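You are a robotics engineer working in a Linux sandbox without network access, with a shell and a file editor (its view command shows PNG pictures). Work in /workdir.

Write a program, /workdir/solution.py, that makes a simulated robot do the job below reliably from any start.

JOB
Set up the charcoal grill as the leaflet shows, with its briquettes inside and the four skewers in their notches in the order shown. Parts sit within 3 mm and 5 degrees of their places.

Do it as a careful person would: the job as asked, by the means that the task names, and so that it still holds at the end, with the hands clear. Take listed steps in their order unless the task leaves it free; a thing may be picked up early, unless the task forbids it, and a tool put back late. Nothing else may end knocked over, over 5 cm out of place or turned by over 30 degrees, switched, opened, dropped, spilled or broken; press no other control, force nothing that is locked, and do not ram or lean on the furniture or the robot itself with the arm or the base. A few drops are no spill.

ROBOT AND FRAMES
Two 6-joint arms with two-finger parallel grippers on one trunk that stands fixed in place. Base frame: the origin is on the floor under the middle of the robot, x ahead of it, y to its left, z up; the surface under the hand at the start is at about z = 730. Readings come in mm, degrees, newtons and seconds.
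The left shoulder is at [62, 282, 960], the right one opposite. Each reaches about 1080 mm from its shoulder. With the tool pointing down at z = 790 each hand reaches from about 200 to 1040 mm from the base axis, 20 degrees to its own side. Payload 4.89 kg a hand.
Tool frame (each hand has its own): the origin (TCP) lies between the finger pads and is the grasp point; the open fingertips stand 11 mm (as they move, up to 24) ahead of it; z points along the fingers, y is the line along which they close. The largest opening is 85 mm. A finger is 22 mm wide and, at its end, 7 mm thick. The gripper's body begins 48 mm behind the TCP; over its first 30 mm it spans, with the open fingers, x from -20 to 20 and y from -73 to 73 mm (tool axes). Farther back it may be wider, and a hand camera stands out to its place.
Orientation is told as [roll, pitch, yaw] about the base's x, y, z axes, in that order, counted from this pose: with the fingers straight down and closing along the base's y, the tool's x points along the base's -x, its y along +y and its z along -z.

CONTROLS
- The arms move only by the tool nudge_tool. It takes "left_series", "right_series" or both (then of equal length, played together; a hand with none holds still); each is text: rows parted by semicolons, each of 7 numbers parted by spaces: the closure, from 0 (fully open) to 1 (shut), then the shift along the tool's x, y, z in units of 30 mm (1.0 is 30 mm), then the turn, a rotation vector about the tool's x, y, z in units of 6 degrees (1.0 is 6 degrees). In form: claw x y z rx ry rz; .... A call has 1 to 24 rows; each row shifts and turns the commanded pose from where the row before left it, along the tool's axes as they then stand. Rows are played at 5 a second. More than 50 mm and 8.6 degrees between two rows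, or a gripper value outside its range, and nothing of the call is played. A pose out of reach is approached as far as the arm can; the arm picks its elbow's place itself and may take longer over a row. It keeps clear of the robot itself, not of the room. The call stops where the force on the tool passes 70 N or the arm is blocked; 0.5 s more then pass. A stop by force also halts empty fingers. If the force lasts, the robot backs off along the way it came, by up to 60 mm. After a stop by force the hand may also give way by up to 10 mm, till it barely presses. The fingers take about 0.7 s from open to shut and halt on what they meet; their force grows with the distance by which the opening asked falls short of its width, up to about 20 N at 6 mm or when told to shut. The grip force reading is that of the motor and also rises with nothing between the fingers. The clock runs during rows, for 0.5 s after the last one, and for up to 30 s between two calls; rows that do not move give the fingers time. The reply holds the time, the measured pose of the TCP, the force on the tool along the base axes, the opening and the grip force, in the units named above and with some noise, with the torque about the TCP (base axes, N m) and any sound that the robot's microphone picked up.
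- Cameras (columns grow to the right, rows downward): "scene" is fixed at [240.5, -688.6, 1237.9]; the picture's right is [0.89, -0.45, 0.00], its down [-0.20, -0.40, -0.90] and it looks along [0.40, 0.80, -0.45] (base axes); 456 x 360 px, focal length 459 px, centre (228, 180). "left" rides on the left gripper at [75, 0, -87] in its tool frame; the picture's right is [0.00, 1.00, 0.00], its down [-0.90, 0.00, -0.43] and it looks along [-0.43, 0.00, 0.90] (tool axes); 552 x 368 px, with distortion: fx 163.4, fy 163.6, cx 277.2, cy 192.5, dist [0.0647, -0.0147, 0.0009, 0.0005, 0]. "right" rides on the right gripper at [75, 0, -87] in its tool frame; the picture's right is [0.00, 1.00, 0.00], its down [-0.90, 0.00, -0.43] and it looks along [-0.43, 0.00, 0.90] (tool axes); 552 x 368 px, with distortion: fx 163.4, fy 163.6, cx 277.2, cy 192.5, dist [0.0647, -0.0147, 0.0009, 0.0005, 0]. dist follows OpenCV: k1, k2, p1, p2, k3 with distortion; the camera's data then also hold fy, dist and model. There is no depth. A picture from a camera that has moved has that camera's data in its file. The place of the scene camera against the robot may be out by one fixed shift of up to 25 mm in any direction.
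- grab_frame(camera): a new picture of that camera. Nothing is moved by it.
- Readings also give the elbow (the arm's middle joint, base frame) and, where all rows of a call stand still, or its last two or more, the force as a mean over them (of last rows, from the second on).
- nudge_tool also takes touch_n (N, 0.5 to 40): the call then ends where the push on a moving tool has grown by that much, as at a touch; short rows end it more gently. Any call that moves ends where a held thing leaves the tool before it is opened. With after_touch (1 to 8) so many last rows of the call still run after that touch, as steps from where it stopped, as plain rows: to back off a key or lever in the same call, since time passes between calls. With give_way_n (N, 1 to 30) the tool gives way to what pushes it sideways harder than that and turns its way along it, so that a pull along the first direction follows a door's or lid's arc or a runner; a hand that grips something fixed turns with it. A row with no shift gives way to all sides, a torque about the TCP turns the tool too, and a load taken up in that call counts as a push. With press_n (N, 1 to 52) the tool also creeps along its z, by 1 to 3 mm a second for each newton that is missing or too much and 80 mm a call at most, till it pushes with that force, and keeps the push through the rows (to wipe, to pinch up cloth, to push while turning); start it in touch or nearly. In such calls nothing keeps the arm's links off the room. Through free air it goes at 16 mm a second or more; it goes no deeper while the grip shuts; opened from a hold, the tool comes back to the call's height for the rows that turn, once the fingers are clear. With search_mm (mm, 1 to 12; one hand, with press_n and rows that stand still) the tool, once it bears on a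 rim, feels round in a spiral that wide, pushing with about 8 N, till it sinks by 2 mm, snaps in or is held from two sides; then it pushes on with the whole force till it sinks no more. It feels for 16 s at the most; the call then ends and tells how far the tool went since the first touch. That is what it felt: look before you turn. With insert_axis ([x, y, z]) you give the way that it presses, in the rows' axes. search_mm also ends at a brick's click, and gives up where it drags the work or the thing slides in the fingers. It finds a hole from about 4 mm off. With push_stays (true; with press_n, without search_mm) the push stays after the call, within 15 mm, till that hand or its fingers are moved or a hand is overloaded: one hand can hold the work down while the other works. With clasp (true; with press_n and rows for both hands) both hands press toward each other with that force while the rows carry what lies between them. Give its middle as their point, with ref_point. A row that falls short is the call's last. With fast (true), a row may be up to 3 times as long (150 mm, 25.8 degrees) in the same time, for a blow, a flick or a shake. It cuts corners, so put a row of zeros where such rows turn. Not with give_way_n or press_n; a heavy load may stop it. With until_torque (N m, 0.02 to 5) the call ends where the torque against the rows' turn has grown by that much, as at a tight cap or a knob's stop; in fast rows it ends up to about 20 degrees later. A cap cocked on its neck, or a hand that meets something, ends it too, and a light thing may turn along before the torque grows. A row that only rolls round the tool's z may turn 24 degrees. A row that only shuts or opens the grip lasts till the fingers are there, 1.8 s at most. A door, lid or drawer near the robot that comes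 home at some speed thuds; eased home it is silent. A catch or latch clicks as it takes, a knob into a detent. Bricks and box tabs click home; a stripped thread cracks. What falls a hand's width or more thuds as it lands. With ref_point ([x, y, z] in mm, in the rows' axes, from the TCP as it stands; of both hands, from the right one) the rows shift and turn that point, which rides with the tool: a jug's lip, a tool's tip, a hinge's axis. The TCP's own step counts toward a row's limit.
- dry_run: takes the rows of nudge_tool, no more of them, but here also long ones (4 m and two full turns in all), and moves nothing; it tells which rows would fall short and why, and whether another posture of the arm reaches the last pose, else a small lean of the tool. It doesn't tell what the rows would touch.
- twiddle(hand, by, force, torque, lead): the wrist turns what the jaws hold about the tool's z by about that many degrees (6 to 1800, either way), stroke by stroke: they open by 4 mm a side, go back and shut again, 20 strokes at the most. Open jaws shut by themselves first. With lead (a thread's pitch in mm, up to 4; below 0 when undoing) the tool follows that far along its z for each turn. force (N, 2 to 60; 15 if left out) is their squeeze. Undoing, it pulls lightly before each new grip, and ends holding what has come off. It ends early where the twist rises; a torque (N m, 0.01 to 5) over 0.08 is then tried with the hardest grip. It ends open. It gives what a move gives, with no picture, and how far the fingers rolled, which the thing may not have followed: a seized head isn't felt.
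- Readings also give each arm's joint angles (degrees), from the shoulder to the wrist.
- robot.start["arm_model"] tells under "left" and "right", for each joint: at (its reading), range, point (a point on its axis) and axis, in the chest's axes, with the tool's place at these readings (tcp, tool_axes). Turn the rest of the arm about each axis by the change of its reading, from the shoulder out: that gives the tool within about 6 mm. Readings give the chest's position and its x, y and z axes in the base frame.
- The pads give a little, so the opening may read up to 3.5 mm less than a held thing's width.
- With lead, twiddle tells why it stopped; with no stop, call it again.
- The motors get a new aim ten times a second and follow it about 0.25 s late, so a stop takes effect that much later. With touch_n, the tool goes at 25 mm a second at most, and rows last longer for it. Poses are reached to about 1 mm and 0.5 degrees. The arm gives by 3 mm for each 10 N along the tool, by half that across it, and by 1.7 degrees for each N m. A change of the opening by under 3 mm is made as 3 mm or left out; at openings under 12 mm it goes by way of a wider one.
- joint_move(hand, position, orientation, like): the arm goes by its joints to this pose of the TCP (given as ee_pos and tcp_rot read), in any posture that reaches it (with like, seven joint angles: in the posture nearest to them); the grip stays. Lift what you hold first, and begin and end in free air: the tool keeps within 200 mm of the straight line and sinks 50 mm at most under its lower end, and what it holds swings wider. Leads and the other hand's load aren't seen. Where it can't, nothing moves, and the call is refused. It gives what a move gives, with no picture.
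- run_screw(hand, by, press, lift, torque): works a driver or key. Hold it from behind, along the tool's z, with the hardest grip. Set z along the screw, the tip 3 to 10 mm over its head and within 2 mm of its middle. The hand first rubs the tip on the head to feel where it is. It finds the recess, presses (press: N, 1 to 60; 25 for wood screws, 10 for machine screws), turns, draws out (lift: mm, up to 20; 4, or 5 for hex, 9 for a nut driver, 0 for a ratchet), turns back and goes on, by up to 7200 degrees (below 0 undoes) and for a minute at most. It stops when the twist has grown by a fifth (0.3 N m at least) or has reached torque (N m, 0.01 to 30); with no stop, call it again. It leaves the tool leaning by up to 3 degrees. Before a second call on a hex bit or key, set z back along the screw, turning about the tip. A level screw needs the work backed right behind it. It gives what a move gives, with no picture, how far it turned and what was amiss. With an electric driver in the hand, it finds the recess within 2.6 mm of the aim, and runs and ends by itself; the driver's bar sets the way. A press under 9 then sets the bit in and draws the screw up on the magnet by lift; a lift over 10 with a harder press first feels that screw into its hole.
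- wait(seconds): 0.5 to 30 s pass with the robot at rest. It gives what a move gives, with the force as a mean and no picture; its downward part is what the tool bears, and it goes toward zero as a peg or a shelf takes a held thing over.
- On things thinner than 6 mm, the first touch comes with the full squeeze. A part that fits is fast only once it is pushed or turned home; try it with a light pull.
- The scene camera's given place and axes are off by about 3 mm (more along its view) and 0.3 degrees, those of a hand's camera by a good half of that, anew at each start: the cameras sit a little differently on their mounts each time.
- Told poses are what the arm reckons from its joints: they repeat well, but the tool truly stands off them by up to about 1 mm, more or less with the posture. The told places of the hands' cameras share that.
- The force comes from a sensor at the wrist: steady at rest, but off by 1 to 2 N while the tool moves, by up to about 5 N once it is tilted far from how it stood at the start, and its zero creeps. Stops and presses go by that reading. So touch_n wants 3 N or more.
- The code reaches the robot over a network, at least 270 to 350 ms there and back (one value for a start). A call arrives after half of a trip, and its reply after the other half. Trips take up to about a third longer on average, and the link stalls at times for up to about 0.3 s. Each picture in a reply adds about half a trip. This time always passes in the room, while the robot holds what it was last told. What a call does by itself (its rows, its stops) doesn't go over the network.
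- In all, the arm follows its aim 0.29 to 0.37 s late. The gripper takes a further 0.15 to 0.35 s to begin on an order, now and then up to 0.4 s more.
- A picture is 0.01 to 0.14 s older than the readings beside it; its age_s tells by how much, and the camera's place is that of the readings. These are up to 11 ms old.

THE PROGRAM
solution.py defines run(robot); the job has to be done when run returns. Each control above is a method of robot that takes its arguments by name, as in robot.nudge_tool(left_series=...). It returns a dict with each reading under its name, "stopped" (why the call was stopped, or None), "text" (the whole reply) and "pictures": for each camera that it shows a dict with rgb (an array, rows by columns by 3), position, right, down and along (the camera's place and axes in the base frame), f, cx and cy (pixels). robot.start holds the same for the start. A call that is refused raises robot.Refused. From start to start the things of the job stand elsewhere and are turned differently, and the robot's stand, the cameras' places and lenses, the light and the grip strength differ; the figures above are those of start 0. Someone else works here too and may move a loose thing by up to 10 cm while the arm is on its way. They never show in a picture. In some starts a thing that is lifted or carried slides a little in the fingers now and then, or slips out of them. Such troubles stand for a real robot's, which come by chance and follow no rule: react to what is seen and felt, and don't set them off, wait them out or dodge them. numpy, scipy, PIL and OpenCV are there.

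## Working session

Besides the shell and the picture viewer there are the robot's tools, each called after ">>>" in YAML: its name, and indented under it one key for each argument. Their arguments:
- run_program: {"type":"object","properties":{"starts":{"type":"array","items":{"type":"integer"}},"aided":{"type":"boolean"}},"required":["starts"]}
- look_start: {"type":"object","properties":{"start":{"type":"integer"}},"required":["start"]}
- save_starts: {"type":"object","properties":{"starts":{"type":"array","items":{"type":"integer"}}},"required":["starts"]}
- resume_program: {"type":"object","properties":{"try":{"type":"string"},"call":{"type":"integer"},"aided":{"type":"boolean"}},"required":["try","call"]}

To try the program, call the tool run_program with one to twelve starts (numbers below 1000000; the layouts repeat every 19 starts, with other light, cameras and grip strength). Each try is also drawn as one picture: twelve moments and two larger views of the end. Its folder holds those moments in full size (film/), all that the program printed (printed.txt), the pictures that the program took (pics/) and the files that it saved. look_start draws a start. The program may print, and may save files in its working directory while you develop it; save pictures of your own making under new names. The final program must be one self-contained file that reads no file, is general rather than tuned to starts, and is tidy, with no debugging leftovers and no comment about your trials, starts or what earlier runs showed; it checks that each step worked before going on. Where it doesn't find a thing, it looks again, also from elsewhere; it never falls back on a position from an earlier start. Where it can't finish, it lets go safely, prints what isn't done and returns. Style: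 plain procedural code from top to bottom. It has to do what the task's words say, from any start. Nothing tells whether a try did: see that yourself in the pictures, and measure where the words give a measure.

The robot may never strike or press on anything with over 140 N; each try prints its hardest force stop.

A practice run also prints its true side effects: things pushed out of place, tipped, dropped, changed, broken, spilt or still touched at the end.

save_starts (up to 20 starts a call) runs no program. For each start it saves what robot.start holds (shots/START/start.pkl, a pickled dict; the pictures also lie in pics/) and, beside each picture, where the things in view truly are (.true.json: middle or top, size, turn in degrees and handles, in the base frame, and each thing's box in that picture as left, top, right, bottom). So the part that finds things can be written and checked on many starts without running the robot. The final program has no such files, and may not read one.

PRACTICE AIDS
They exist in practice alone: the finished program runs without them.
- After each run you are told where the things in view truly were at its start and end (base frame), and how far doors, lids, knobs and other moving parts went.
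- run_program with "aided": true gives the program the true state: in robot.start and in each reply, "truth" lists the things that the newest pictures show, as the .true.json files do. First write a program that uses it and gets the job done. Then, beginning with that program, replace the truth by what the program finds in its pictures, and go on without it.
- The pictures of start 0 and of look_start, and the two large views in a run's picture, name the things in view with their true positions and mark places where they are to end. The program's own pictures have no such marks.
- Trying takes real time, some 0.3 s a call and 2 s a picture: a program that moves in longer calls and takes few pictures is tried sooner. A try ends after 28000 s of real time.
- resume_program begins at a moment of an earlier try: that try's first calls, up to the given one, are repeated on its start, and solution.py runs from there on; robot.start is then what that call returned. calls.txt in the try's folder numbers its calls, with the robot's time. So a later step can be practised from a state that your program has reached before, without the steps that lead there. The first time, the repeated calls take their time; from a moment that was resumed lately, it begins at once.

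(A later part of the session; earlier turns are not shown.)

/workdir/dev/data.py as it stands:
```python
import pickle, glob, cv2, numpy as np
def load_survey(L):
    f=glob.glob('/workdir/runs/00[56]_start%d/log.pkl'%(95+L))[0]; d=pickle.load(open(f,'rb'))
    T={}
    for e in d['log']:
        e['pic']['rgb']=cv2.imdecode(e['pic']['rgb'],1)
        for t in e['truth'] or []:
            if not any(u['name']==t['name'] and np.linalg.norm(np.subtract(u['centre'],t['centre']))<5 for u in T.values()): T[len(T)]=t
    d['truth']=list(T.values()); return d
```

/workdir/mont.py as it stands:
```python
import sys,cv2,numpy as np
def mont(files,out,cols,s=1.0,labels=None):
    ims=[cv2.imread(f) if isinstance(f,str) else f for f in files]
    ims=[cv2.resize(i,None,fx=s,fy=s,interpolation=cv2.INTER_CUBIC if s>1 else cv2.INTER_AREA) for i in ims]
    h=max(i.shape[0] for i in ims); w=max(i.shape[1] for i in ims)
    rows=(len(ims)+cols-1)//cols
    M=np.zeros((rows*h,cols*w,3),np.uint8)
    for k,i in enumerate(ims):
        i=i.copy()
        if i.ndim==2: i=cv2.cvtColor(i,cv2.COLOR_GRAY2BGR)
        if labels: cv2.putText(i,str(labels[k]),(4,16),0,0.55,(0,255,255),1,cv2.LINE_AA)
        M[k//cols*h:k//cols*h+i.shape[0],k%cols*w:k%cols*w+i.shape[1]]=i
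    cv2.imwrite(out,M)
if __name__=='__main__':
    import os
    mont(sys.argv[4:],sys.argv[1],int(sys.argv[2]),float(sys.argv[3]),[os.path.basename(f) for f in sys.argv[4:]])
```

```bash
cd /workdir && cat src/f_motion.py src/g_task.py
```

```text
# ---------------------------------------------------------------- moving the arms

TRAVEL_CLEARANCE = 128.0


def balls_along(start, end, radius, count):
    return np.c_[np.linspace(start, end, count), np.full(count, radius)]


def gripper_balls(opening):
    y, tip = opening / 2, -finger_reach(opening)
    finger = np.vstack([balls_along((x, y + 3.8, tip + 3.8), (x, y + 3.8, tip + 38), 4.0, 8) for x in (-7.5, -2.5, 2.5, 7.5)]
                       + [balls_along((x, y + 7, tip + 18), (x, y + 8, tip + 38), 6.0, 4) for x in (-5, 5)]
                       + [balls_along((x, y + 8, tip + 44), (x, y + 25, tip + 52), 8.0, 4) for x in (-7, 7)]
                       + [balls_along((x, y + 8, tip + 46), (x, 14, 78), 9.0, 5) for x in (-11, 11)]
                       + [balls_along((0, y + 22, tip + 58), (0, 55, 78), 15.0, 3)])
    body = np.vstack([balls_along((0, 0, 90), (0, 0, 190), 42.0, 5),
                      [[-75, 0, 90, 22], [-80, 0, 104, 32], [-50, 0, 110, 25], [42, 0, 110, 25]]])
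    return np.vstack([finger, finger * [1, -1, 1, 1], body])


def posture(hand, frame):
    """The arm with its elbow up: heading, roll of the last joint, distance from shoulder to wrist, and its links as balls."""
    side, up = SIDE[hand], frame[:3, 2]
    foot, wrist = np.array([60, 420 * side, 960]), frame[:3, 3] + 242 * up
    span = wrist - foot
    heading = np.arctan2(span[1], span[0]) + side * np.arcsin(min(134 / np.hypot(*span[:2]), 1))
    ahead, left = np.array([np.cos(heading), np.sin(heading), 0]), np.array([-np.sin(heading), np.cos(heading), 0])
    link = unit(np.cross(left, up))
    bend = wrist - 100 * link
    forward, upward = (bend - foot) @ ahead, bend[2] - foot[2]
    stretch = np.hypot(forward, upward)
    rise = np.arctan2(upward, forward) + np.arccos(min((425 ** 2 + stretch ** 2 - 392 ** 2) / (850 * stretch), 1))
    elbow = foot + 425 * (np.cos(rise) * ahead + [0, 0, np.sin(rise)]) - 7 * side * left
    outer = bend + 127 * side * left
    links = np.vstack([balls_along(elbow, outer, 60.0, 7), balls_along(outer, bend, 58.0, 3), balls_along(bend, wrist, 56.0, 3)])
    roll = np.arctan2(frame[:3, 0] @ np.cross(up, link), frame[:3, 0] @ link)
    return np.degrees(heading), np.degrees(roll), stretch, links


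def room_solids():
    """Table, side wall, back wall, the shelf on it, and the counter to the right."""
    front, back, right, left = state['table']
    return [box(front, back, right, left, 0, TABLE), box(-500, back, left, left + 200, 0, 2000),
            box(back, back + 200, -1000, left, 0, 2000), box(front + 500, back, right + 130, left, 1235, 1265),
            box(front - 100, back, -1000, right, 0, 900)]


def freedom(hand, frame, opening, obstacles, load=()):
    """How much room the arm has at a pose, in mm at the fingers; negative if it can't be there. load: corners, in the hand's frame."""
    _, roll, stretch, links = posture(hand, frame)
    limits = min((808 - stretch) / 4, (171 - abs(roll)) / 2)
    if limits < 0:
        return limits
    fingers = gripper_balls(opening)
    fingers = np.vstack([fingers, np.c_[np.reshape(load, (-1, 3)), np.zeros(len(load))]])
    fingers[:, :3] = carried(frame, fingers[:, :3])
    return min(limits, (clearance(links, obstacles) - 10) / 4, clearance(fingers, obstacles))


def travel_pose(frame, opening, load=()):
    """The pose, raised or lowered until the hand and its load pass over everything on the table."""
    fingers = gripper_balls(opening)
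    lowest = min((carried(frame, fingers[:, :3])[:, 2] - fingers[:, 3]).min(), carried(frame, np.reshape(load, (-1, 3)))[:, 2].min(initial=9999))
    return raised(frame, TABLE + TRAVEL_CLEARANCE - lowest)


def coordinates(hand, frame):
    """Position, lean and turn of a pose; the turn is counted so that the last joint stays within its range."""
    axis = np.cross([0, 0, 1], frame[:3, 2])
    lean = unit(axis) * np.degrees(np.arctan2(np.linalg.norm(axis), frame[2, 2]))
    turn = yaw_of(nudged(np.eye(4), [0, 0, 0, *-lean]) @ frame)
    heading, roll = posture(hand, frame)[:2]
    return np.r_[frame[:3, 3], lean[:2], turn + 360 * round((heading + roll - turn) / 360)]


def pose_at(values):
    return nudged(pose(*values[:3]), [0, 0, 0, *values[3:5], 0]) @ pose(yaw=values[5])


def path(first, last, step=42.0):
    """Poses between two sets of coordinates, one for each row, starting and ending gently."""
    span = last - first
    count = int(np.ceil(1.3 * max(np.linalg.norm(span[:3]) / step, (np.linalg.norm(span[3:5]) + abs(span[5])) / 8, 0.5)))
    shares = np.arange(1, count + 1) / count
    return [pose_at(first + span * share) for share in shares - 0.045 * np.sin(2 * np.pi * shares)]


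def read_pose(hand):
    roll, pitch, yaw = state['reply'][hand + '_tcp_rot']
    return pose(*state['reply'][hand + '_ee_pos'], yaw, pitch, roll)


def width(hand):
    return state['reply'][hand + '_grip_width']


def holding(plan):
    return max(plan['across'] - 5, 0.8) < width(plan['hand']) < plan['across'] + 3


def play(hand, frames, still=2, **options):
    """Takes the hand through the poses, one a row. Returns why it stopped short, or None."""
    changes = [change_between(a, b) for a, b in zip([state['aim'][hand], *frames], frames)] + [np.zeros(6)] * still
    closure = 1 - state['opening'][hand] / FULL_OPENING
    rows = [' '.join('%.5f' % value for value in (closure, *change * [-1, 1, -1, -1, 1, -1] / [30, 30, 30, 6, 6, 6]))
            for change in changes]
    for first in range(0, len(rows), 24):
        state['reply'] = state['robot'].nudge_tool(**{hand + '_series': '; '.join(rows[first:first + 24])}, **options)
        stopped = state['reply']['stopped']
        if stopped or state['held'] and not holding(state['held']):
            state['aim'][hand] = read_pose(hand)
            if state['held'] and ('left the tool' in (stopped or '') or not holding(state['held'])):
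                raise Slipped
            return stopped
    state['aim'][hand] = frames[-1] if frames else state['aim'][hand]
    return None


def move(hand, goal, step=42.0, **options):
    return play(hand, path(coordinates(hand, state['aim'][hand]), coordinates(hand, goal), step), **options)


def set_opening(hand, opening):
    state['opening'][hand] = opening
    play(hand, [], still=4)


def travel(hand, goal, load=()):
    """Goes to the goal at the higher of the two heights, by the way that leaves enough room."""
    first, last = coordinates(hand, state['aim'][hand]), coordinates(hand, goal)
    top = max(first[2], last[2], *(travel_pose(frame, width(hand), load)[2, 3] for frame in (state['aim'][hand], goal)))
    start, end = np.r_[first[:2], top, first[3:]], np.r_[last[:2], top, last[3:]]
    middle = [state['table'][0] + 230, state['table'][3] - 450 + 120 * SIDE[hand], top]
    ways = [[end], [np.r_[start[:3], end[3:]], end], [np.r_[end[:3], start[3:]], end],
            [np.r_[middle, start[3:]], np.r_[middle, end[3:]], end]]
    obstacles = room_solids() + solids_of(thing for thing in state['things'] if thing['name'] == 'leaflet')
    best, best_room = None, -np.inf
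    for way in ways:
        stops = [first, start, *way, last]
        frames = [frame for a, b in zip(stops, stops[1:]) if np.abs(b - a).max() > 0.01 for frame in path(a, b)]
        room = min((freedom(hand, frame, width(hand), obstacles, load) for frame in frames), default=0)
        if room > best_room + 0.5:
            best, best_room = frames, room
        if room > 8:
            break
    if play(hand, best):
        raise Trouble('the %s arm was stopped on its way' % hand)


def look(hand):
    picture = state['robot'].grab_frame(camera=hand)['pictures'][hand]
    state['aim'][hand] = told_camera(picture) @ inverse(state['told mount'][hand])
    return make_view(hand, picture, state['aim'][hand], width(hand))


def told_camera(picture):
    camera = pose(*picture['position'])
    camera[:3, :3] = Rotation.from_matrix(np.transpose([picture['right'], picture['down'], picture['along']])).as_matrix()
    return camera


def take_turn(hand):
    """Parks the other arm, high and out of the way."""
    for other in SIDE:
        if other != hand and state['parked'] != other:
            park(other)
            state['parked'] = other


def park(hand):
    front, _, _, left = state['table']
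    y = min(left - 220, 480) if hand == 'left' else -400
    if state['aim'][hand][0, 3] > front + 300:
        travel(hand, pose(front + 200, y - 80 * SIDE[hand], 930))
    travel(hand, pose(345, y, 1080))


# ---------------------------------------------------------------- learning the room

def measure_table():
    """Calibrates both cameras and finds the table's front edge and the wall at its left."""
    views = []
    for hand in SIDE:
        first = state['robot'].start['pictures'][hand]
        x, y, z = state['aim'][hand][:3, 3]
        own = [make_view(hand, first, state['aim'][hand], width(hand))]
        move(hand, pose(500, y, max(z, 1020)))
        own.append(look(hand))
        state['mount'][hand], found = calibrate_camera(own)
        state['white'][hand] = np.mean([view['table'][1:] for view in own], 0)
        if found < 0.7:
            raise Trouble('the %s camera does not show its fingers' % hand)
        views += [dict(view, camera=view['where'] @ state['mount'][hand]) for view in own]
    xs, ys = np.arange(200, 760, CELL), np.arange(-200, 900, CELL)
    edges = plan_view(views, (200, 760, -200, 900), TABLE, KINDS['pan'])[..., 0]
    front = farthest_line(xs, np.percentile(edges[ys < 500], 25, axis=0))
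    left = farthest_line(ys, np.percentile(-edges[:, xs > front + 20], 30, axis=1) * (ys > 450))
    state['table'] = front, front + TABLE_DEPTH, left - TABLE_WIDTH, left


def farthest_line(positions, strengths):
    if strengths.max() < 0.15:
        raise Trouble('the edges of the table do not show')
    last = np.flatnonzero(strengths > 0.6 * strengths.max())[-1]
    return positions[np.argmax(strengths * (np.abs(positions - positions[last]) < 10))]


def survey(shift=0.0):
    """Pictures of the whole table."""
    front, _, _, left = state['table']
    views = []
    for hand, lanes in (('right', (left - 790, left - 590)), ('left', (left - 400, left - 195))):
        take_turn(hand)
        for lane, order in zip(lanes, (1, -1)):
            for x, pitch in [(130, 0), (280, 0), (415, -15)][::order]:
                travel(hand, pose(front + x - shift, lane - shift, 920, pitch=pitch))
                views.append(look(hand))
    return views


def whole_table():
    front, _, right, left = state['table']
    return front + 15, front + 620, right + 20, left - 20


def find_everything():
    wanted = [name for name, count in COUNTS.items() for _ in range(count)]
    for shift in (0, 60):
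        views = survey(shift)
        for name in list(wanted):
            frame = find(name, views, whole_table(), state['things'])
            if frame is not None:
                wanted.remove(name)
                members = {'full rack': [('rack', np.eye(4))] + WALL_SLOTS, 'leaflet foot': [('leaflet', np.eye(4))]}
                state['things'] += [{'name': member, 'pose': frame @ offset, 'place': None, 'misses': 0,
                                     'rest': pose(z=TABLE + HEIGHT_IN[HOLDER.get(member)])}
                                    for member, offset in members.get(name, [(name, np.eye(4))])]
        if not wanted:
            return views
    raise Trouble('not found: ' + ', '.join(wanted))


def the(name):
    return next(thing for thing in state['things'] if thing['name'] == name)


def others_than(*left_out):
    return [thing for thing in state['things'] if not any(thing is each for each in left_out)]
```

```bash
cd /workdir && cat src/h_plan.py src/i_act.py dev/harness.py
```

```text
# ---------------------------------------------------------------- planning a grasp

# Where on the part along its x, the hand's turn, the part's width there, the height of the fingertips, the opening, a cost.
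GRASPS = {
    'pan': [(0, turn, 76, 7.0, 85, 0) for turn in (0, 180)],
    'grate': [(0, turn, 74.8, 7.5, 85, 0) for turn in (0, 180)] + [(0, turn, 34, 11.8, 50, 3) for turn in (90, -90)],
    'briquette': [(0, turn, 56, 6.8, 72, 0) for turn in (0, 180)] + [(0, turn, 27, 3.5, 43, 1) for turn in (90, -90)],
    'short wall': [(0, turn, 10, 41, 24, 0) for turn in (0, 180)],
    'long wall': [(0, turn, 10, 41, 24, 0) for turn in (0, 180)],
    'rail': [(0, turn, 3.8, 8.0, 22, 0) for turn in (0, 180)],
    **{name: [(-78, 180, 4, -6, 22, 0), (77, 0, 4, -6, 22, 1)] for name in SKEWERS},
}
# Each kind's places in the base's frame, and how far above them it first comes near its guides.
PLACES = {
    'pan': ([pose(0, 0, 20)], 4.6),
    'grate': ([pose(0, 0, 31.8)], 6.5),
    'briquette': ([pose(x * 31.3, 0, 42.2) for x in (-2, 2, -1, 1, 0)], 9.8),
    'short wall': ([pose(x, 0, 20, 90) for x in (-100.1, 100.1)], 70.3),
    'long wall': ([pose(0, y, 20) for y in (-50, 50)], 70.3),
    'rail': ([pose(0, y, 90.3) for y in (-50, 50)], 13.0),
    **{name: ([pose(66 - 44 * index, 0, 98.3, -90)], 12.2) for index, name in enumerate(SKEWERS)},
}


def grips(name):
    """The ways to hold a part. The hand may lean about its closing line; a rail's blade also tips into a sideways lean."""
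    for x, turn, across, lowest, opening, cost in GRASPS[name]:
        for lean in (0, -8, 8, -16, 16, -24, 24, -32, 32, -40, 40):
            for tip in (0, -8, 8, -14, 14) if name == 'rail' else (0,):
                pinch = pose(x, 0, lowest + 4 + 11 * abs(np.sin(np.radians(lean))) + abs(tip) / 10, turn, lean)
                back = pose(z=finger_reach(across) - 4)
                yield {'take': pinch @ pose(roll=tip) @ back, 'hold': pinch @ back, 'pinch': pinch, 'across': across,
                       'opening': opening, 'release': min(across + 10, opening), 'cost': cost + abs(lean) / 8 + abs(tip) / 3}


def room_at(hand, frame, opening, things, load=()):
    """The least room on the way down to a pose."""
    obstacles = room_solids() + solids_of(neighbours(things, frame, 450))
    top = travel_pose(frame, opening, load)[2, 3] - frame[2, 3]
    room = np.inf
    for height in (0, top, *np.arange(12, top, 25)):
        room = min(room, freedom(hand, raised(frame, height), opening, obstacles))
        if room < 0:
            break
    return room


def plan_transfer(thing, targets):
    """The best hand, grip and target for bringing a thing to one of the targets, or None."""
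    model, options = KINDS[thing['name']], []
    for hand in SIDE:
        for grip in grips(thing['name']):
            pick = thing['pose'] @ grip['take']
            _, roll, stretch, _ = posture(hand, pick)
            cost = grip['cost'] + stretch / 400 + 0.4 * (hand == state['parked']) + abs(roll) / 300
            options.append((cost, hand, grip, pick, roll))
    best = None
    for cost, hand, grip, pick, roll in sorted(options, key=lambda option: option[0]):
        if best and cost >= best['cost']:
            break
        room = room_at(hand, pick, grip['opening'], state['things'])
        if room < 0.5:
            continue
        load = carried(inverse(grip['hold']), model['hull']['corners'])
        for index, target in enumerate(targets):
            for turn in model['turns']:
                put = target @ turn @ grip['hold']
                total = cost + 4 / room + abs(posture(hand, put)[1] - roll) / 200 + index / 50
                if best and total >= best['cost']:
                    continue
                room_there = min(room_at(hand, put, opening, others_than(thing), load) for opening in (grip['across'], grip['release']))
                if room_there > 0.5 and (not best or total + 2 / room_there < best['cost']):
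                    best = dict(grip, hand=hand, index=index, turn=turn, load=load, cost=total + 2 / room_there)
    return best


def free_spots(thing):
    """Poses on the bare table where the thing can be put down to be taken anew, the nearest first."""
    front, _, right, left = state['table']
    obstacles, spots = solids_of(others_than(thing)), []
    radius = np.linalg.norm(KINDS[thing['name']]['corners'][:, :2], axis=1).max() + 35
    for x in np.arange(front + radius, front + 460, 30):
        for y in np.arange(right + 150, left - 190, 30):
            if clearance(np.array([[x, y, TABLE + 10, radius]]), obstacles) > 0:
                spots.append(pose(x, y, TABLE))
    spots.sort(key=lambda spot: np.linalg.norm(spot[:2, 3] - thing['pose'][:2, 3]))
    return [spot @ pose(yaw=yaw) for spot in spots[:6] for yaw in (0, 45, 90, 135)]


def next_move(name):
    """Which loose part of a kind to take, the plan for it, and its place: in the base, or (without anchor) on the table."""
    base, same = the('base'), [thing for thing in state['things'] if thing['name'] == name]
    free = [place for place in PLACES[name][0]
            if all(thing['place'] is None or np.linalg.norm((thing['place'] - place)[:3, 3]) > 10 for thing in same)]
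    loose = sorted((thing for thing in same if thing['place'] is None),
                   key=lambda thing: np.linalg.norm(thing['pose'][:2, 3] - base['pose'][:2, 3]))
    for anchor in (base, None):
        for thing in loose:
            places = free if anchor else free_spots(thing)
            plan = plan_transfer(thing, [base['pose'] @ place for place in places] if anchor else places)
            if plan:
                return thing, plan, anchor, places[plan['index']] @ plan['turn']
    raise Trouble('the %s cannot be reached' % name)


# ---------------------------------------------------------------- taking and placing

HARD_TO_SEE = ('briquette', 'short wall', 'long wall')
NUDGES = [(0, 0), (0, 0), (1.3, 0), (-1.3, 0), (0, 1.3), (0, -1.3)]


def levelled(thing):
    """The thing's pose, at the height and in the attitude in which it rests."""
    return pose(*thing['pose'][:2, 3], 0, yaw_of(thing['pose'] @ inverse(thing['rest']))) @ thing['rest']


def sight(thing, view, slack=(6, 6, 0.7, 0.3, 0.3, 4)):
    """Brings a thing's pose up to date from a view; False if it doesn't show where it was."""
    frame, edges, colour = judge(thing['name'], levelled(thing), [view], others_than(thing), slack)
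    shows = edges > 0.5 and colour > 0.15
    if shows:
        settle(thing, frame)
    return shows


def sight_base(view, slack=(4, 4, 0.7, 0.3, 0.3, 2)):
    """Like sight, for the base together with the walls and rails that it carries."""
    base = the('base')
    fitted = [thing for thing in state['things'] if thing['place'] is not None and thing['place'][2, 3] + KINDS[thing['name']]['corners'][:, 2].max() > 85]
    frame, edges = fit('base', levelled(base), [view], slack, solids_of(neighbours(others_than(base, *fitted), base['pose'])),
                       fittings=solids_of(dict(thing, pose=thing['place']) for thing in fitted))
    if edges > 0.45:
        settle(base, frame)
    return edges > 0.45


def settle(thing, frame):
    """Notes a thing's new pose, and with the base's that of all parts in it."""
    thing['pose'] = frame
    for each in state['things']:
        if each['place'] is not None and thing['name'] == 'base':
            each['pose'] = frame @ each['place']


def find_again(thing, hand):
    """Looks for a thing round its last place, then all over the table."""
    x, y = thing['pose'][:2, 3]
    front, _, right, left = state['table']
    views = []
    for ahead in (x - 60, x + 90):
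        goal = pose(np.clip(ahead, front + 100, front + 415), np.clip(y, right + 150, left - 195), 920, pitch=-15 * (ahead > front + 400))
        travel(hand, goal)
        views.append(look(hand))
    frame = find(thing['name'], views, (x - 140, x + 140, y - 140, y + 140), others_than(thing))
    if frame is None:
        frame = find(thing['name'], survey(), whole_table(), others_than(thing))
    if frame is None:
        raise Trouble('the %s is lost' % thing['name'])
    thing['rest'] = pose(z=TABLE + HEIGHT_IN[HOLDER.get(thing['name'])])
    turns = KINDS[thing['name']]['turns']
    settle(thing, min((frame @ turn for turn in turns), key=lambda each: abs(change_between(thing['pose'], each)[5])))


def pick_up(thing, plan):
    """Takes the thing and lifts it. False if it wasn't where the plan had it, or didn't come."""
    hand, planned = plan['hand'], thing['pose']
    take_turn(hand)
    state['opening'][hand] = plan['opening']
    travel(hand, travel_pose(planned @ plan['take'], plan['opening']))
    above = carried(planned, KINDS[thing['name']]['corners'])[:, 2].max() + 22 - (planned @ plan['pinch'])[2, 3]
    for stage in range(2):
        if not sight(thing, look(hand)):
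            find_again(thing, hand)
            return False
        if np.abs(change_between(planned, thing['pose'])).max() > 6:
            return False
        grasp = thing['pose'] @ plan['take']
        if move(hand, raised(grasp, above), 25, still=2 - stage):
            return False
    if move(hand, grasp, 5, touch_n=6):
        return False
    set_opening(hand, 0)
    plan['held'] = plan['taken'] = inverse(plan['hold'])
    plan['origin'] = thing['pose']
    if not holding(plan):
        set_opening(hand, plan['opening'])
        return False
    state['held'] = plan
    move(hand, raised(grasp, 25), 8, still=0)
    move(hand, travel_pose(grasp, plan['across'], plan['load']), 25)
    return True


def sight_in_hand(thing, plan, view):
    """Measures how the thing sits in the fingers. True if that is as it was taken."""
    own = [dict(view, camera=view['mount'])]
    near, near_edges = fit(thing['name'], plan['taken'], own, (0.5, 0.2, 0.4, 0.2, 0.3, 0.2), pivot=plan['pinch'])
    far, far_edges = max((fit(thing['name'], plan['taken'] @ pose(z=-sunk), own, (5, 0.3, 4, 0.3, 4, 0.3), pivot=plan['pinch'])
                          for sunk in (0, 7, 15, 23)), key=lambda result: result[1])
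    slid = far_edges > max(near_edges + 0.15, 0.5)
    plan['held'] = far if slid and thing['name'] not in HARD_TO_SEE else near
    thing['pose'] = view['where'] @ plan['held']
    return not slid


def way_in(name, entry):
    """The poses, from just over its guides down to a little under its place, by which a part goes in.

    A wall dips one end between its posts first, and is slid towards that end before it is levelled.
    """
    steps = [(0, entry + 5, 0), (0, entry - 6, 0)]
    if 'wall' in name:
        dip = np.degrees(4 / KINDS[name]['corners'][:, 0].max())
        steps = [(-2.2, entry + 9, dip), (-2.2, entry - 0.5, dip), (0.8, entry - 0.5, dip), (0.8, entry - 5, 0), (0, entry - 12, 0)]
    steps = np.array([step for step in steps if step[1] > 3] + [(0, 3, 0), (0, -3, 0)])
    pace = [4.5 if 3 <= b[1] and a[1] < entry - 5.5 else 1.5 for a, b in zip(steps, steps[1:])]
    rows = [row for a, b, step in zip(steps, steps[1:], pace) for row in np.linspace(a, b, int(np.linalg.norm(b - a) / step) + 2)[1:]]
    return [pose(x, 0, z, pitch=dip) for x, z, dip in [steps[0], *rows]]


def let_go(thing, plan):
    hand = plan['hand']
    thing['pose'] = read_pose(hand) @ plan['held']
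    state['held'] = None
    set_opening(hand, plan['release'])
    move(hand, raised(state['aim'][hand], 30), 10, still=0)
    move(hand, travel_pose(state['aim'][hand], plan['opening']), 25)


def set_down(thing, plan, where):
    """Lowers the held thing until it stands at a pose outside the grill, and lets go."""
    hand, goal = plan['hand'], where @ inverse(plan['held'])
    travel(hand, travel_pose(goal, plan['across'], plan['load']), plan['load'])
    move(hand, raised(goal, -4), 5, still=0, touch_n=6)
    let_go(thing, plan)
    thing['pose'], thing['rest'] = where, pose(z=where[2, 3])


def insert(thing, plan, place):
    """Brings the held thing to its place in the base. Tells whether it is 'in', 'blocked', or the base is 'gone'."""
    hand, base = plan['hand'], the('base')
    way = way_in(thing['name'], PLACES[thing['name']][1])

    def goal(offset):
        return base['pose'] @ place @ pose(*NUDGES[thing['misses'] % len(NUDGES)]) @ offset @ inverse(plan['held'])

    travel(hand, travel_pose(goal(way[0]), plan['across'], plan['load']), plan['load'])
    for attempt in range(2):
        for stage in range(2):
            view = look(hand)
            sight_in_hand(thing, plan, view)
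            if not sight_base(view) and stage:
                return 'gone'
            start = goal(way[0])
            move(hand, raised(start, max(state['aim'][hand][2, 3] - start[2, 3], 0)), still=1)
            if stage == 0 and state['aim'][hand][2, 3] > start[2, 3] + 2:
                move(hand, start, 6.5, touch_n=6)
        play(hand, [goal(offset) for offset in way], still=0, touch_n=5 + 2 * min(thing['misses'], 3))
        if read_pose(hand)[2, 3] - goal(np.eye(4))[2, 3] < 2.5:
            let_go(thing, plan)
            return 'in'
        thing['misses'] += 1
        move(hand, raised(state['aim'][hand], start[2, 3] + 4 - state['aim'][hand][2, 3]), 8)
    return 'blocked'


def install(name):
    """Puts one more part of a kind into the grill."""
    base = the('base')
    for attempt in range(10):
        thing, plan, anchor, place = next_move(name)
        try:
            if not pick_up(thing, plan):
                continue
            steady = sight_in_hand(thing, plan, look(plan['hand'])) or name not in HARD_TO_SEE or attempt > 4
            outcome = insert(thing, plan, place) if anchor and steady else 'aside'
            if outcome != 'in':
                set_down(thing, plan, plan['origin'] if anchor else place)
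        except Slipped:
            state['held'], outcome = None, 'lost'
            set_opening(plan['hand'], plan['opening'])
            thing['pose'] = read_pose(plan['hand']) @ plan['held']
            find_again(thing, plan['hand'])
        if outcome == 'gone':
            find_again(base, plan['hand'])
        if outcome == 'in':
            view = look(plan['hand'])
            sight_base(view, (3, 3, 0.7, 0.3, 0.3, 2))
            thing['pose'] = base['pose'] @ place
            thing['rest'] = pose(z=thing['pose'][2, 3])
            sight(thing, view, (4, 4, 2, 2, 2, 4))
            thing['place'] = place
            return
    raise Trouble('the %s would not go in' % name)


STEPS = ['pan', 'grate'] + ['briquette'] * 5 + ['short wall'] * 2 + ['long wall'] * 2 + ['rail'] * 2 + list(SKEWERS)


def run(robot):
    state.update(robot=robot, reply=robot.start, things=[], white={}, parked=None, held=None,
                 opening={hand: FULL_OPENING for hand in SIDE}, mount={hand: CAMERA_MOUNT for hand in SIDE})
    state['aim'] = {hand: read_pose(hand) for hand in SIDE}
    state['told mount'] = {hand: inverse(read_pose(hand)) @ told_camera(robot.start['pictures'][hand]) for hand in SIDE}
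    try:
        measure_table()
        find_everything()
        base = the('base')
        if base['pose'][1, 0] < 0:
            base['pose'] = base['pose'] @ pose(yaw=180)
        for name in STEPS:
            install(name)
        take_turn(state['parked'])
    except Trouble as trouble:
        print('Not done:', trouble)

# ======== development harness
import pickle as _pk, traceback as _tb, time as _tm, re as _re
np.set_printoptions(precision=1, suppress=True, linewidth=200)
_LOG, _TXT = [], []
_NAMES = {'grill base':'base','ash pan':'pan','fire grate':'grate','charcoal briquette':'briquette','long clay wall':'long wall','short clay wall':'short wall','notched rail':'rail','tomato skewer':'tomato','shallot skewer':'shallot','garlic skewer':'garlic','pepper skewer':'pepper'}
def _say(*a): _TXT.append('[%d %.0fs] ' % (len(_LOG), state.get('reply', {}).get('time_s', 0)) + _re.sub(r'\[ +', '[', _re.sub(r'(?<=\S) +', ' ', ' '.join(str(x) for x in a))))
def _p(f): return np.r_[f[:3, 3], Rotation.from_matrix(f[:3, :3]).as_euler('xyz', degrees=True)]
def _true(name, frame):
    T = [t for t in (state.get('_truth') or []) if _NAMES.get(t['name']) == name]
    if not T: return ''
    c = KINDS[name]['corners']; c = carried(frame, (c.min(0) + c.max(0)) / 2); t = min(T, key=lambda t: np.linalg.norm(t['centre'] - c))
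    return 'ERR %s %.1f tilt %s/%.1f' % ((c - t['centre']) @ frame[:3, :3], (yaw_of(frame) - t['yaw'] - 90 * (name in SKEWERS) + 90) % 180 - 90, t['tilt'], np.degrees(np.arccos(min(1, abs(frame[2, 2])))))
class _Recorder:
    def __init__(self, robot): self.r = robot; self.start = robot.start; self.Refused = robot.Refused
    def __getattr__(self, method):
        def call(**kw):
            r = getattr(self.r, method)(**kw); _LOG.append((method, kw, _pack(r)))
            if method == 'grab_frame': state['_truth'] = r.get('truth')
            else:
                h = 'left' if 'left_series' in kw else 'right'; o = {k: v for k, v in kw.items() if 'series' not in k}
                extra = [l for l in r['text'].split('\n') if not _re.match('time_s|left|right|chest|stopped', l)]
                if r['stopped'] or extra:
                    _say('   call', h, o, r[h + '_ee_pos'], 'F', r[h + '_force'], 'w', r[h + '_grip_width'], _re.sub(r'stopped in row (\d+).*as much as was asked.*', r'TOUCH \1', r['stopped'] or ''), extra or '')
            return r
        return call
def _pack(r):
    r = dict(r); r['pictures'] = {k: dict(p, rgb=cv2.imencode('.png', p['rgb'])[1]) for k, p in (r.get('pictures') or {}).items()}; return r
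def _wrap(name, before=None, after=None):
    f = globals().get(name)
    if f is None: return
    def g(*a, **k):
        if before: before(*a, **k)
        r = f(*a, **k)
        if after: after(r, *a, **k)
        return r
    globals()[name] = g
_HELD = []
def _held(r, t, plan, v):
    _say('  HELD', t['name'], r, 'd', change_between(plan['taken'], plan['held']), 'w', width(v['hand']), 'nominal', _true(t['name'], v['where'] @ plan['taken']))
    _HELD.append(dict(k=len(_LOG), name=t['name'], taken=plan['taken'], pinch=plan['pinch'], held=plan['held']))
def _hooks():
    _wrap('install', lambda n, *a: _say('==== install', n))
    _wrap('measure_table', None, lambda r: _say('table', np.array(state['table']), *[change_between(CAMERA_MOUNT, m) for m in state['mount'].values()]))
    _wrap('find', None, lambda r, n, *a, **k: _say('find', n, None if r is None else _p(r)))
    _wrap('find_again', lambda t, *a, **k: _say('!! FIND AGAIN', t['name']))
    _wrap('next_move', None, lambda r, n: _say('plan', n, _p(r[0]['pose']), r[1]['hand'], _p(r[1]['take']), 'to', _p(r[3])[[0, 1, 5]], 'RELAY' if r[2] is None else '', '%.1f' % r[1]['cost']))
    _wrap('judge', None, lambda r, n, g, V, *a, **k: len(V) == 1 and _say('  judge', n, 'd', change_between(g, r[0]), '%.2f %.2f' % r[1:3], _true(n, r[0])))
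    _wrap('fit', None, lambda r, n, g, V, *a, **k: (V[0]['camera'] is V[0]['mount'] or 'fittings' in k) and _say('    fit', n, 'd', change_between(g, r[0]), '%.2f' % r[1], _true(n, (np.eye(4) if 'fittings' in k else V[0]['where']) @ r[0])))
    _wrap('sight_in_hand', None, _held)
    _wrap('look', lambda h: state.update(_aim=state['aim'][h]), lambda r, h: _say(' look', h, _p(r['where']), 'vs aim', change_between(state['_aim'], r['where'])))
    for n in ('pick_up', 'insert', 'set_down'): _wrap(n, None, lambda r, *a, n=n: _say(' %s ->' % n, r))
    _wrap('let_go', lambda t, plan: _say(' let go at', _p(inverse(the('base')['pose']) @ read_pose(plan['hand']) @ plan['held']), 'F', state['reply'][plan['hand'] + '_force']))
_core_run = run
def run(robot):
    _hooks(); t = _tm.time()
    try: _core_run(_Recorder(robot))
    except Exception: _say(_tb.format_exc()); print(_tb.format_exc()[-600:])
    _say('real time %.0f cpu %.0f' % (_tm.time() - t, _tm.process_time()))
    _pk.dump(dict(start=_pack(robot.start), log=_LOG, held=_HELD), open('log.pkl', 'wb')); open('log.txt', 'w').write('\n'.join(_TXT) + '\n')
```

```bash
cd /workdir && ls; ls runs 2>/dev/null | head -50; cat dev/rl.py dev/sub.py dev/exp_skewer2.py dev/lab.py
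```

```text
base11.pkl
base11b.pkl
build.sh
core.py
dev
env.sh
fit0.py
geo.py
grip.pkl
lib0.py
m_base.py
m_grip.py
mont.py
pics
runs
shots
solution.py
src
src_v8
start0
t.py
t2.py
t3.py
t4.py
tmp
up.py
002_start1
003_start0
004_start11
005_start100
005_start101
005_start102
005_start103
005_start104
005_start95
005_start96
005_start97
005_start98
005_start99
006_start105
006_start106
006_start107
006_start108
006_start109
006_start110
006_start111
006_start112
006_start113
007_start0
008_start20
008_start22
008_start24
008_start26
008_start29
008_start32
008_start34
008_start36
009_start200
009_start201
009_start202
009_start203
009_start204
009_start205
009_start206
009_start207
009_start208
009_start209
009_start210
009_start211
010_start210
011_start210
012_start210
013_start210
014_start210
015_start202
015_start204
"""Run-log access: views by call number (1-based as in log.txt), with truth."""
from dev.lab import *
import pickle
def unpack(r):
    r=dict(r); r['pictures']={k:dict(p,rgb=cv2.imdecode(p['rgb'],1)) for k,p in r['pictures'].items()}; return r
class Run:
    def __init__(s,name):
        s.dir=glob.glob('/workdir/runs/%s'%name)[0]; d=pickle.load(open(s.dir+'/log.pkl','rb')); s.log=d['log']; s.start=unpack(d['start']); s.d=d
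        state.update(reply=s.start,mount={h:CAMERA_MOUNT for h in SIDE},white={})
        s.told={h:inverse(read_pose(h))@told_camera(s.start['pictures'][h]) for h in SIDE}
        s.looks=[k+1 for k,e in enumerate(s.log) if e[0]=='grab_frame']
        s.mount=dict(state['mount']); s.white={}
        for h in SIDE:
            k=[k for k in s.looks if s.log[k-1][1]['camera']==h][0]
            state['reply']=s.start; V=[make_view(h,s.start['pictures'][h],read_pose(h),85),s.view(k)]
            s.mount[h],_=calibrate_camera(V); s.white[h]=np.mean([v['table'][1:] for v in V],0)
        state.update(mount=s.mount,white=s.white)
    def reply(s,k):
        while k>0 and s.log[k-1][0]=='grab_frame': k-=1
        return s.log[k-1][2] if k else s.start
    def view(s,k):
        state.update(mount=s.mount,white=s.white)
        m,kw,r=s.log[k-1]; h=kw['camera']; p=unpack(r)['pictures'][h]
        v=make_view(h,p,told_camera(p)@inverse(s.told[h]),s.reply(k)[h+'_grip_width']); v['truth']=r.get('truth'); v['k']=k; v['rgb']=p['rgb']; v['w']=s.reply(k)[h+'_grip_width']; return v
def bright(v,g=0.6,s=1):
    im=(255*(v['rgb'][...,::-1]/255.)**g).astype(np.uint8)
    return cv2.resize(im,None,fx=s,fy=s,interpolation=cv2.INTER_CUBIC) if s!=1 else im
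def tr(v,name,near=None):
    T=[tpose(t)[1] for t in v['truth'] if NAMES.get(t['name'])==name]
    return min(T,key=lambda p:np.linalg.norm(p[:3,3]-(v['where'] if near is None else near)[:3,3]))
def sub(f,*pairs):
    f='/workdir/'+f; s=open(f).read()
    for a,b in pairs:
        assert s.count(a)==1,(f,a,s.count(a)); s=s.replace(a,b)
    open(f,'w').write(s)

def _exp(robot):
    state.update(robot=robot, reply=robot.start, things=[], white={}, parked=None, held=None,
                 opening={hand: FULL_OPENING for hand in SIDE}, mount={hand: CAMERA_MOUNT for hand in SIDE})
    state['aim'] = {hand: read_pose(hand) for hand in SIDE}
    state['told mount'] = {hand: inverse(read_pose(hand)) @ told_camera(robot.start['pictures'][hand]) for hand in SIDE}
    measure_table(); find_everything()
    h='right'; take_turn(h); out=[]
    def go(o):
        set_opening(h,o); return (width(h), round(state['reply'][h+'_grasp_force']))
    for name,y,turn,op,asks in (('shallot',0,0,38,(17.5,)),('garlic',0,0,28,(15,13,11)),('pepper',14,90,85,(76,74,72,70)),('pepper',0,0,44,(26,10))):
        t=the(name)
        if abs(yaw_of(t['pose']))>90: t['pose']=t['pose']@pose(yaw=180)
        take=pose(0,y,-9+finger_reach(asks[-1]+3),turn)
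        state['opening'][h]=op; travel(h,travel_pose(t['pose']@take,op)); r=[sight(t,look(h))]
        move(h,raised(t['pose']@take,45),25); r.append(sight(t,look(h))); g=t['pose']@take
        move(h,raised(g,45)); r.append(bool(move(h,g,5,touch_n=6)))
        for o in asks:
            if turn or name=='garlic': go(op)
            r.append((o,go(o),state['reply'][h+'_force']))
            if r[-1][1][1]>=7: break
        move(h,raised(g,25),8,still=0); move(h,raised(g,100),25); move(h,raised(g,100)@pose(60,0,0,40)); move(h,raised(g,100)); v=look(h); own=[dict(v,camera=v['mount'])]
        f,e=fit(name,inverse(take),own,(2,2,2,.3,3,3)); r.append(('held',width(h),round(state['reply'][h+'_grasp_force']),change_between(inverse(take),f).round(1).tolist(),round(float(e),2)))
        move(h,raised(g,20),20); move(h,g,5,touch_n=6)
        go(op); move(h,raised(g,100),15); out.append((name,r))
    look(h)
    open('exp.txt','w').write(str(out))
_core_run=_exp
import sys, glob, time, os
sys.path[:0]=['/workdir','/workdir/dev']
from data import *
from mont import mont
for f in sorted(glob.glob('/workdir/src/[a-y]_*.py')): exec(compile(open(f).read(),f,'exec'))
np.set_printoptions(precision=2,suppress=True,linewidth=160)
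NAMES={'grill base':'base','ash pan':'pan','fire grate':'grate','charcoal briquette':'briquette','long clay wall':'long wall','short clay wall':'short wall','notched rail':'rail','tomato skewer':'tomato','shallot skewer':'shallot','garlic skewer':'garlic','pepper skewer':'pepper'}
def tpose(t):
    n=NAMES.get(t['name'],t['name']); x,y,z=t['centre']
    if n in('tomato','shallot','garlic','pepper'): return n,pose(x,y,z,t['yaw']+90)
    return n,pose(x,y,t['foot_top_z'][0],t['yaw'])
def overlay(view,items,scale=2,g=0.7,crop=True,mask=False):
    im=cv2.resize((255*(np.clip(view['image'],0,255)[...,::-1]/255.)**g).astype(np.uint8),None,fx=scale,fy=scale,interpolation=cv2.INTER_CUBIC); Q=[]
    for k,(n,f) in enumerate(items):
        tc=inverse(view['camera'])@f; P,_,_=visible_edges(KINDS[n]['solids'] if isinstance(n,str) else n,inverse(tc)[:3,3],0.012/scale*2)
        q=np.round((project(view['lens'],carried(tc,P))+.5)*scale-.5).astype(int); ok=(q[:,0]>=0)&(q[:,0]<im.shape[1])&(q[:,1]>=0)&(q[:,1]<im.shape[0])
        im[q[ok,1],q[ok,0]]=[(0,255,0),(255,0,255),(0,255,255),(255,255,0)][k%4]; Q.append(q[ok])
    if mask:
        m=cv2.resize(view['free'],im.shape[1::-1])>0.5; im[m^cv2.erode(m.astype(np.uint8),np.ones((3,3))).astype(bool)]=(0,0,255)
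    if crop and Q and len(np.vstack(Q)):
        Q=np.vstack(Q); lo=np.maximum(Q.min(0)-20,0); hi=Q.max(0)+20; im=im[lo[1]:hi[1],lo[0]:hi[0]]
    return im
def survey_views(L,calib=True):
    d=load_survey(L); state.update(mount={h:CAMERA_MOUNT for h in SIDE},white={}); info={}
    mk=lambda e:dict(make_view(e['hand'],e['pic'],e['H'],85),tag=e['tag'])
    for h in SIDE:
        V=[mk(e) for e in d['log'] if e['hand']==h]
        state['white'][h]=np.median([v['table'][1:] for v in V],0)
        if calib: state['mount'][h],info[h]=calibrate_camera(V[1:])
    d['views']=[mk(e) for e in d['log']]; d['info']=info; return d
```

```bash
cd /workdir && ls runs/009_start204 runs/009_start204/film; cat runs/009_start204/printed.txt | head; sed -n 1,60p runs/009_start204/log.txt | cut -c1-200
```

```text
runs/009_start204:
calls.txt
film
film.png
log.pkl
log.txt
pics
printed.txt
solution.py

runs/009_start204/film:
00_0s.png
01_41s.png
02_96s.png
03_143s.png
04_186s.png
05_262s.png
06_329s.png
07_456s.png
08_562s.png
09_781s.png
10_915s.png
11_1042s.png
[2 2s]  look left [500.3 434.6 1069. -0.1 -0. 0. ] vs aim [0.3 -0.3 -0.1 -0.1 -0. 0. ]
[4 5s]  look right [499.7 -133.8 1068.8 0. 0. -0. ] vs aim [-0.3 -0.1 0.1 0. 0. -0. ]
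[4 5s] table [332. 1046. -322. 646.] [-2.2 1.2 -3. -0.2 -0. -0. ] [1.3 -0.2 -0.8 0. 0.2 0.1]
[7 12s]  look right [462.3 -143.8 920.1 -0. -0. -0. ] vs aim [0.3 0.2 0.1 -0. -0. -0. ]
[9 15s]  look right [611.9 -143.6 920.1 0. 0. -0. ] vs aim [-0.1 0.4 0.1 0. 0. -0. ]
[11 18s]  look right [747.1 -144.2 919.8 0. -15. -0. ] vs aim [0.1 -0.2 -0.2 -0. 0. -0. ]
[13 22s]  look right [747.1 56.7 920.5 -0. -15. -0. ] vs aim [0.2 0.7 0.5 -0. 0. -0. ]
[15 25s]  look right [611.6 55.7 919.7 -0.1 -0.1 0. ] vs aim [-0.4 -0.3 -0.3 -0.1 -0.1 0. ]
[17 28s]  look right [462.1 55.6 920.5 0.2 0.1 -0. ] vs aim [0.1 -0.4 0.5 0.2 0.1 -0. ]
[20 38s]  look left [461.9 246.5 919.4 0.1 -0. -0. ] vs aim [-0.1 0.5 -0.6 0.1 -0. -0. ]
[22 41s]  look left [612.1 246.1 920.1 0. -0. -0. ] vs aim [0.1 0.1 0.1 0. -0. -0. ]
[24 44s]  look left [747.1 246.3 920.3 0.1 -14.9 -0. ] vs aim [0.2 0.3 0.2 0. 0.1 -0. ]
[26 48s]  look left [746.1 451.2 920.2 0. -15. 0. ] vs aim [-0.8 0.2 0.4 0. 0. 0. ]
[28 53s]  look left [612.6 450.4 919.6 -0.2 -0.3 0.1] vs aim [0.6 -0.6 -0.4 -0.2 -0.3 0.1]
[30 56s]  look left [461.8 451.3 920.4 -0. 0.2 0.1] vs aim [-0.2 0.3 0.4 -0. 0.2 0.1]
[30 56s] find leaflet foot [831.6 172.6 730.4 0.1 0. 1.9]
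[30 56s] find base [500.8 162.5 729.1 0. 0.1 86.6]
[30 56s] find tomato [475.1 -170.8 758. -0. 0. 21.4]
[30 56s] find shallot [429.4 -55.6 759. -0. -0. 21.4]
[30 56s] find garlic [498.5 -229.4 758.4 -0. 0.1 21.4]
[30 56s] find pepper [455.8 -112. 758.8 -0. -0.1 21.5]
[30 56s] find tray [462.1 -137.3 730.9 0. -0. -68.5]
[30 56s] find full rack [656.7 170.8 729.5 0. 0. -90.6]
[30 56s] find grate [565.2 398.1 729.6 0. -0.1 -88.4]
[30 56s] find briquette [665.2 456.9 729.4 -0. 0. 15.4]
[30 56s] find briquette [554. 538.6 729.1 -0. -0. -16.3]
[30 56s] find briquette [710.8 355.3 729.5 0. 0. -28.2]
[30 56s] find briquette [737.4 478.1 728.9 0. -0. 62.5]
[30 56s] find briquette [758.3 187.6 730. -0. 0. -36.6]
[30 56s] find pan [402. 444.3 730.3 -0.1 0.1 80.4]
[30 56s] find rail [632.2 -137.3 730.4 -0. -0. -89.3]
[30 56s] find rail [729.2 -113.7 730. -0. -0. -72.4]
[30 56s] ==== install pan
[30 56s] plan pan [402. 444.3 730.3 -0.1 0.1 80.4] left [0. 0. 21.6 0. 0. 0. ] to [0. 0. 0.] 2.9
[32 91s]  look left [402.1 444.5 869. -0.1 -0.2 80.1] vs aim [0.3 -0.1 -0.5 0. -0.3 -0.3]
[32 91s]   judge pan d [0.9 -0.4 -0.4 0. 0. -0.1] 0.63 1.00 ERR [1.3 -1.3 -0.5] 0.3 tilt 0/0.0
[34 94s]  look left [402.7 445.2 780.7 0.1 0.4 80.1] vs aim [0.1 -0.2 0.5 0.1 0.3 -0.1]
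[34 94s]   judge pan d [0.4 0.3 -0.7 0. -0.1 -0. ] 0.65 1.00 ERR [1.7 -1. -0.7] 0.3 tilt 0/0.1
[39 106s]  pick_up -> True
[40 106s]  look left [401.7 444.5 879.8 -0. -0.1 80.6] vs aim [-1.1 0.4 0. -0. -0. 0.3]
[40 106s]     fit pan d [-0.2 -0. -0.2 -0. -0.1 -0.2] 0.42 ERR [1.4 -0.5 -0.1] 0.4 tilt 0/0.2
[40 106s]     fit pan d [-0.2 -0.1 -0.4 -0. -0.2 -0.3] 0.43 ERR [1.4 -0.5 -0.2] 0.3 tilt 0/0.4
[40 106s]     fit pan d [0.4 0.1 1.4 0. -4.1 -0.3] 0.47 ERR [1. -0.3 -5.6] 0.3 tilt 0/4.2
[40 106s]     fit pan d [-0.9 0. 4.9 -0. 1. -0.3] 0.36 ERR [1. -0.5 -10. ] 0.3 tilt 0/0.8
[40 106s]     fit pan d [-0.9 0.2 -1.8 0. -1.1 -0.3] 0.39 ERR [0. -0.3 -24.7] 0.3 tilt 0/1.3
[40 106s]   HELD pan True d [-0.2 -0. -0.2 -0. -0.1 -0.2] w 75.9 nominal ERR [1.6 -0.5 0.2] 0.6 tilt 0/0.1
[42 111s]  look left [500.1 163. 878.9 -0.1 0. 86.6] vs aim [0.2 0.8 -0.9 -0.2 -0.2 -0.3]
[42 111s]     fit pan d [-0.1 0. -0.5 0. -0.2 -0.3] 0.51 ERR [0.9 -0. -1.2] 0.3 tilt 0/0.2
[42 111s]     fit pan d [-0.1 -0. -0.8 0. -0.4 -0.3] 0.54 ERR [0.9 -0.1 -1.5] 0.2 tilt 0/0.4
[42 111s]     fit pan d [-1.4 0.2 3. 0. 3. -0. ] 0.40 ERR [0.4 0.1 -4.7] 0.5 tilt 0/3.0
[42 111s]     fit pan d [-1.2 0. 4. 0. 1.7 -0.1] 0.44 ERR [0.4 -0. -11.7] 0.5 tilt 0/1.7
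[42 111s]     fit pan d [-1.3 0.2 -2.4 0. -1.1 -0.1] 0.43 ERR [-0.9 0.1 -26.1] 0.4 tilt 0/1.1
[42 111s]   HELD pan True d [-0.1 0. -0.5 0. -0.2 -0.3] w 75.9 nominal ERR [1. -0. -0.7] 0.6 tilt 0/0.1
[42 111s]     fit base d [1. 0.4 -0.9 0.3 0.1 0. ] 0.65 ERR [0.5 0.3 -0.3] -0.4 tilt 0/0.3
[45 119s]  look left [500.2 163.4 781.1 0.5 0.3 87.1] vs aim [-0.4 0.5 0.3 0.3 0.1 0.1]
[45 119s]     fit pan d [-0.3 0.1 0.2 0. 0.3 -0.3] 0.64 ERR [0.2 -0.9 -0.2] -0.3 tilt 1/0.8
[45 119s]     fit pan d [-0.3 0.1 0.3 0. 0.4 -0.4] 0.65 ERR [0.2 -1. -0.2] -0.3 tilt 1/0.8
[45 119s]     fit pan d [0.4 0.1 2. 0. -3.3 -0.3] 0.43 ERR [-0. -1. -5.5] -0.2 tilt 1/3.0
[45 119s]     fit pan d [-1.1 0.1 3.7 0. 1.7 -0.1] 0.41 ERR [-0.1 -1. -11.8] -0.0 tilt 1/2.1
[45 119s]     fit pan d [-1.1 0.2 -2.4 0. -1.2 0. ] 0.42 ERR [-1.4 -0.9 -25.9] 0.1 tilt 1/1.0
```

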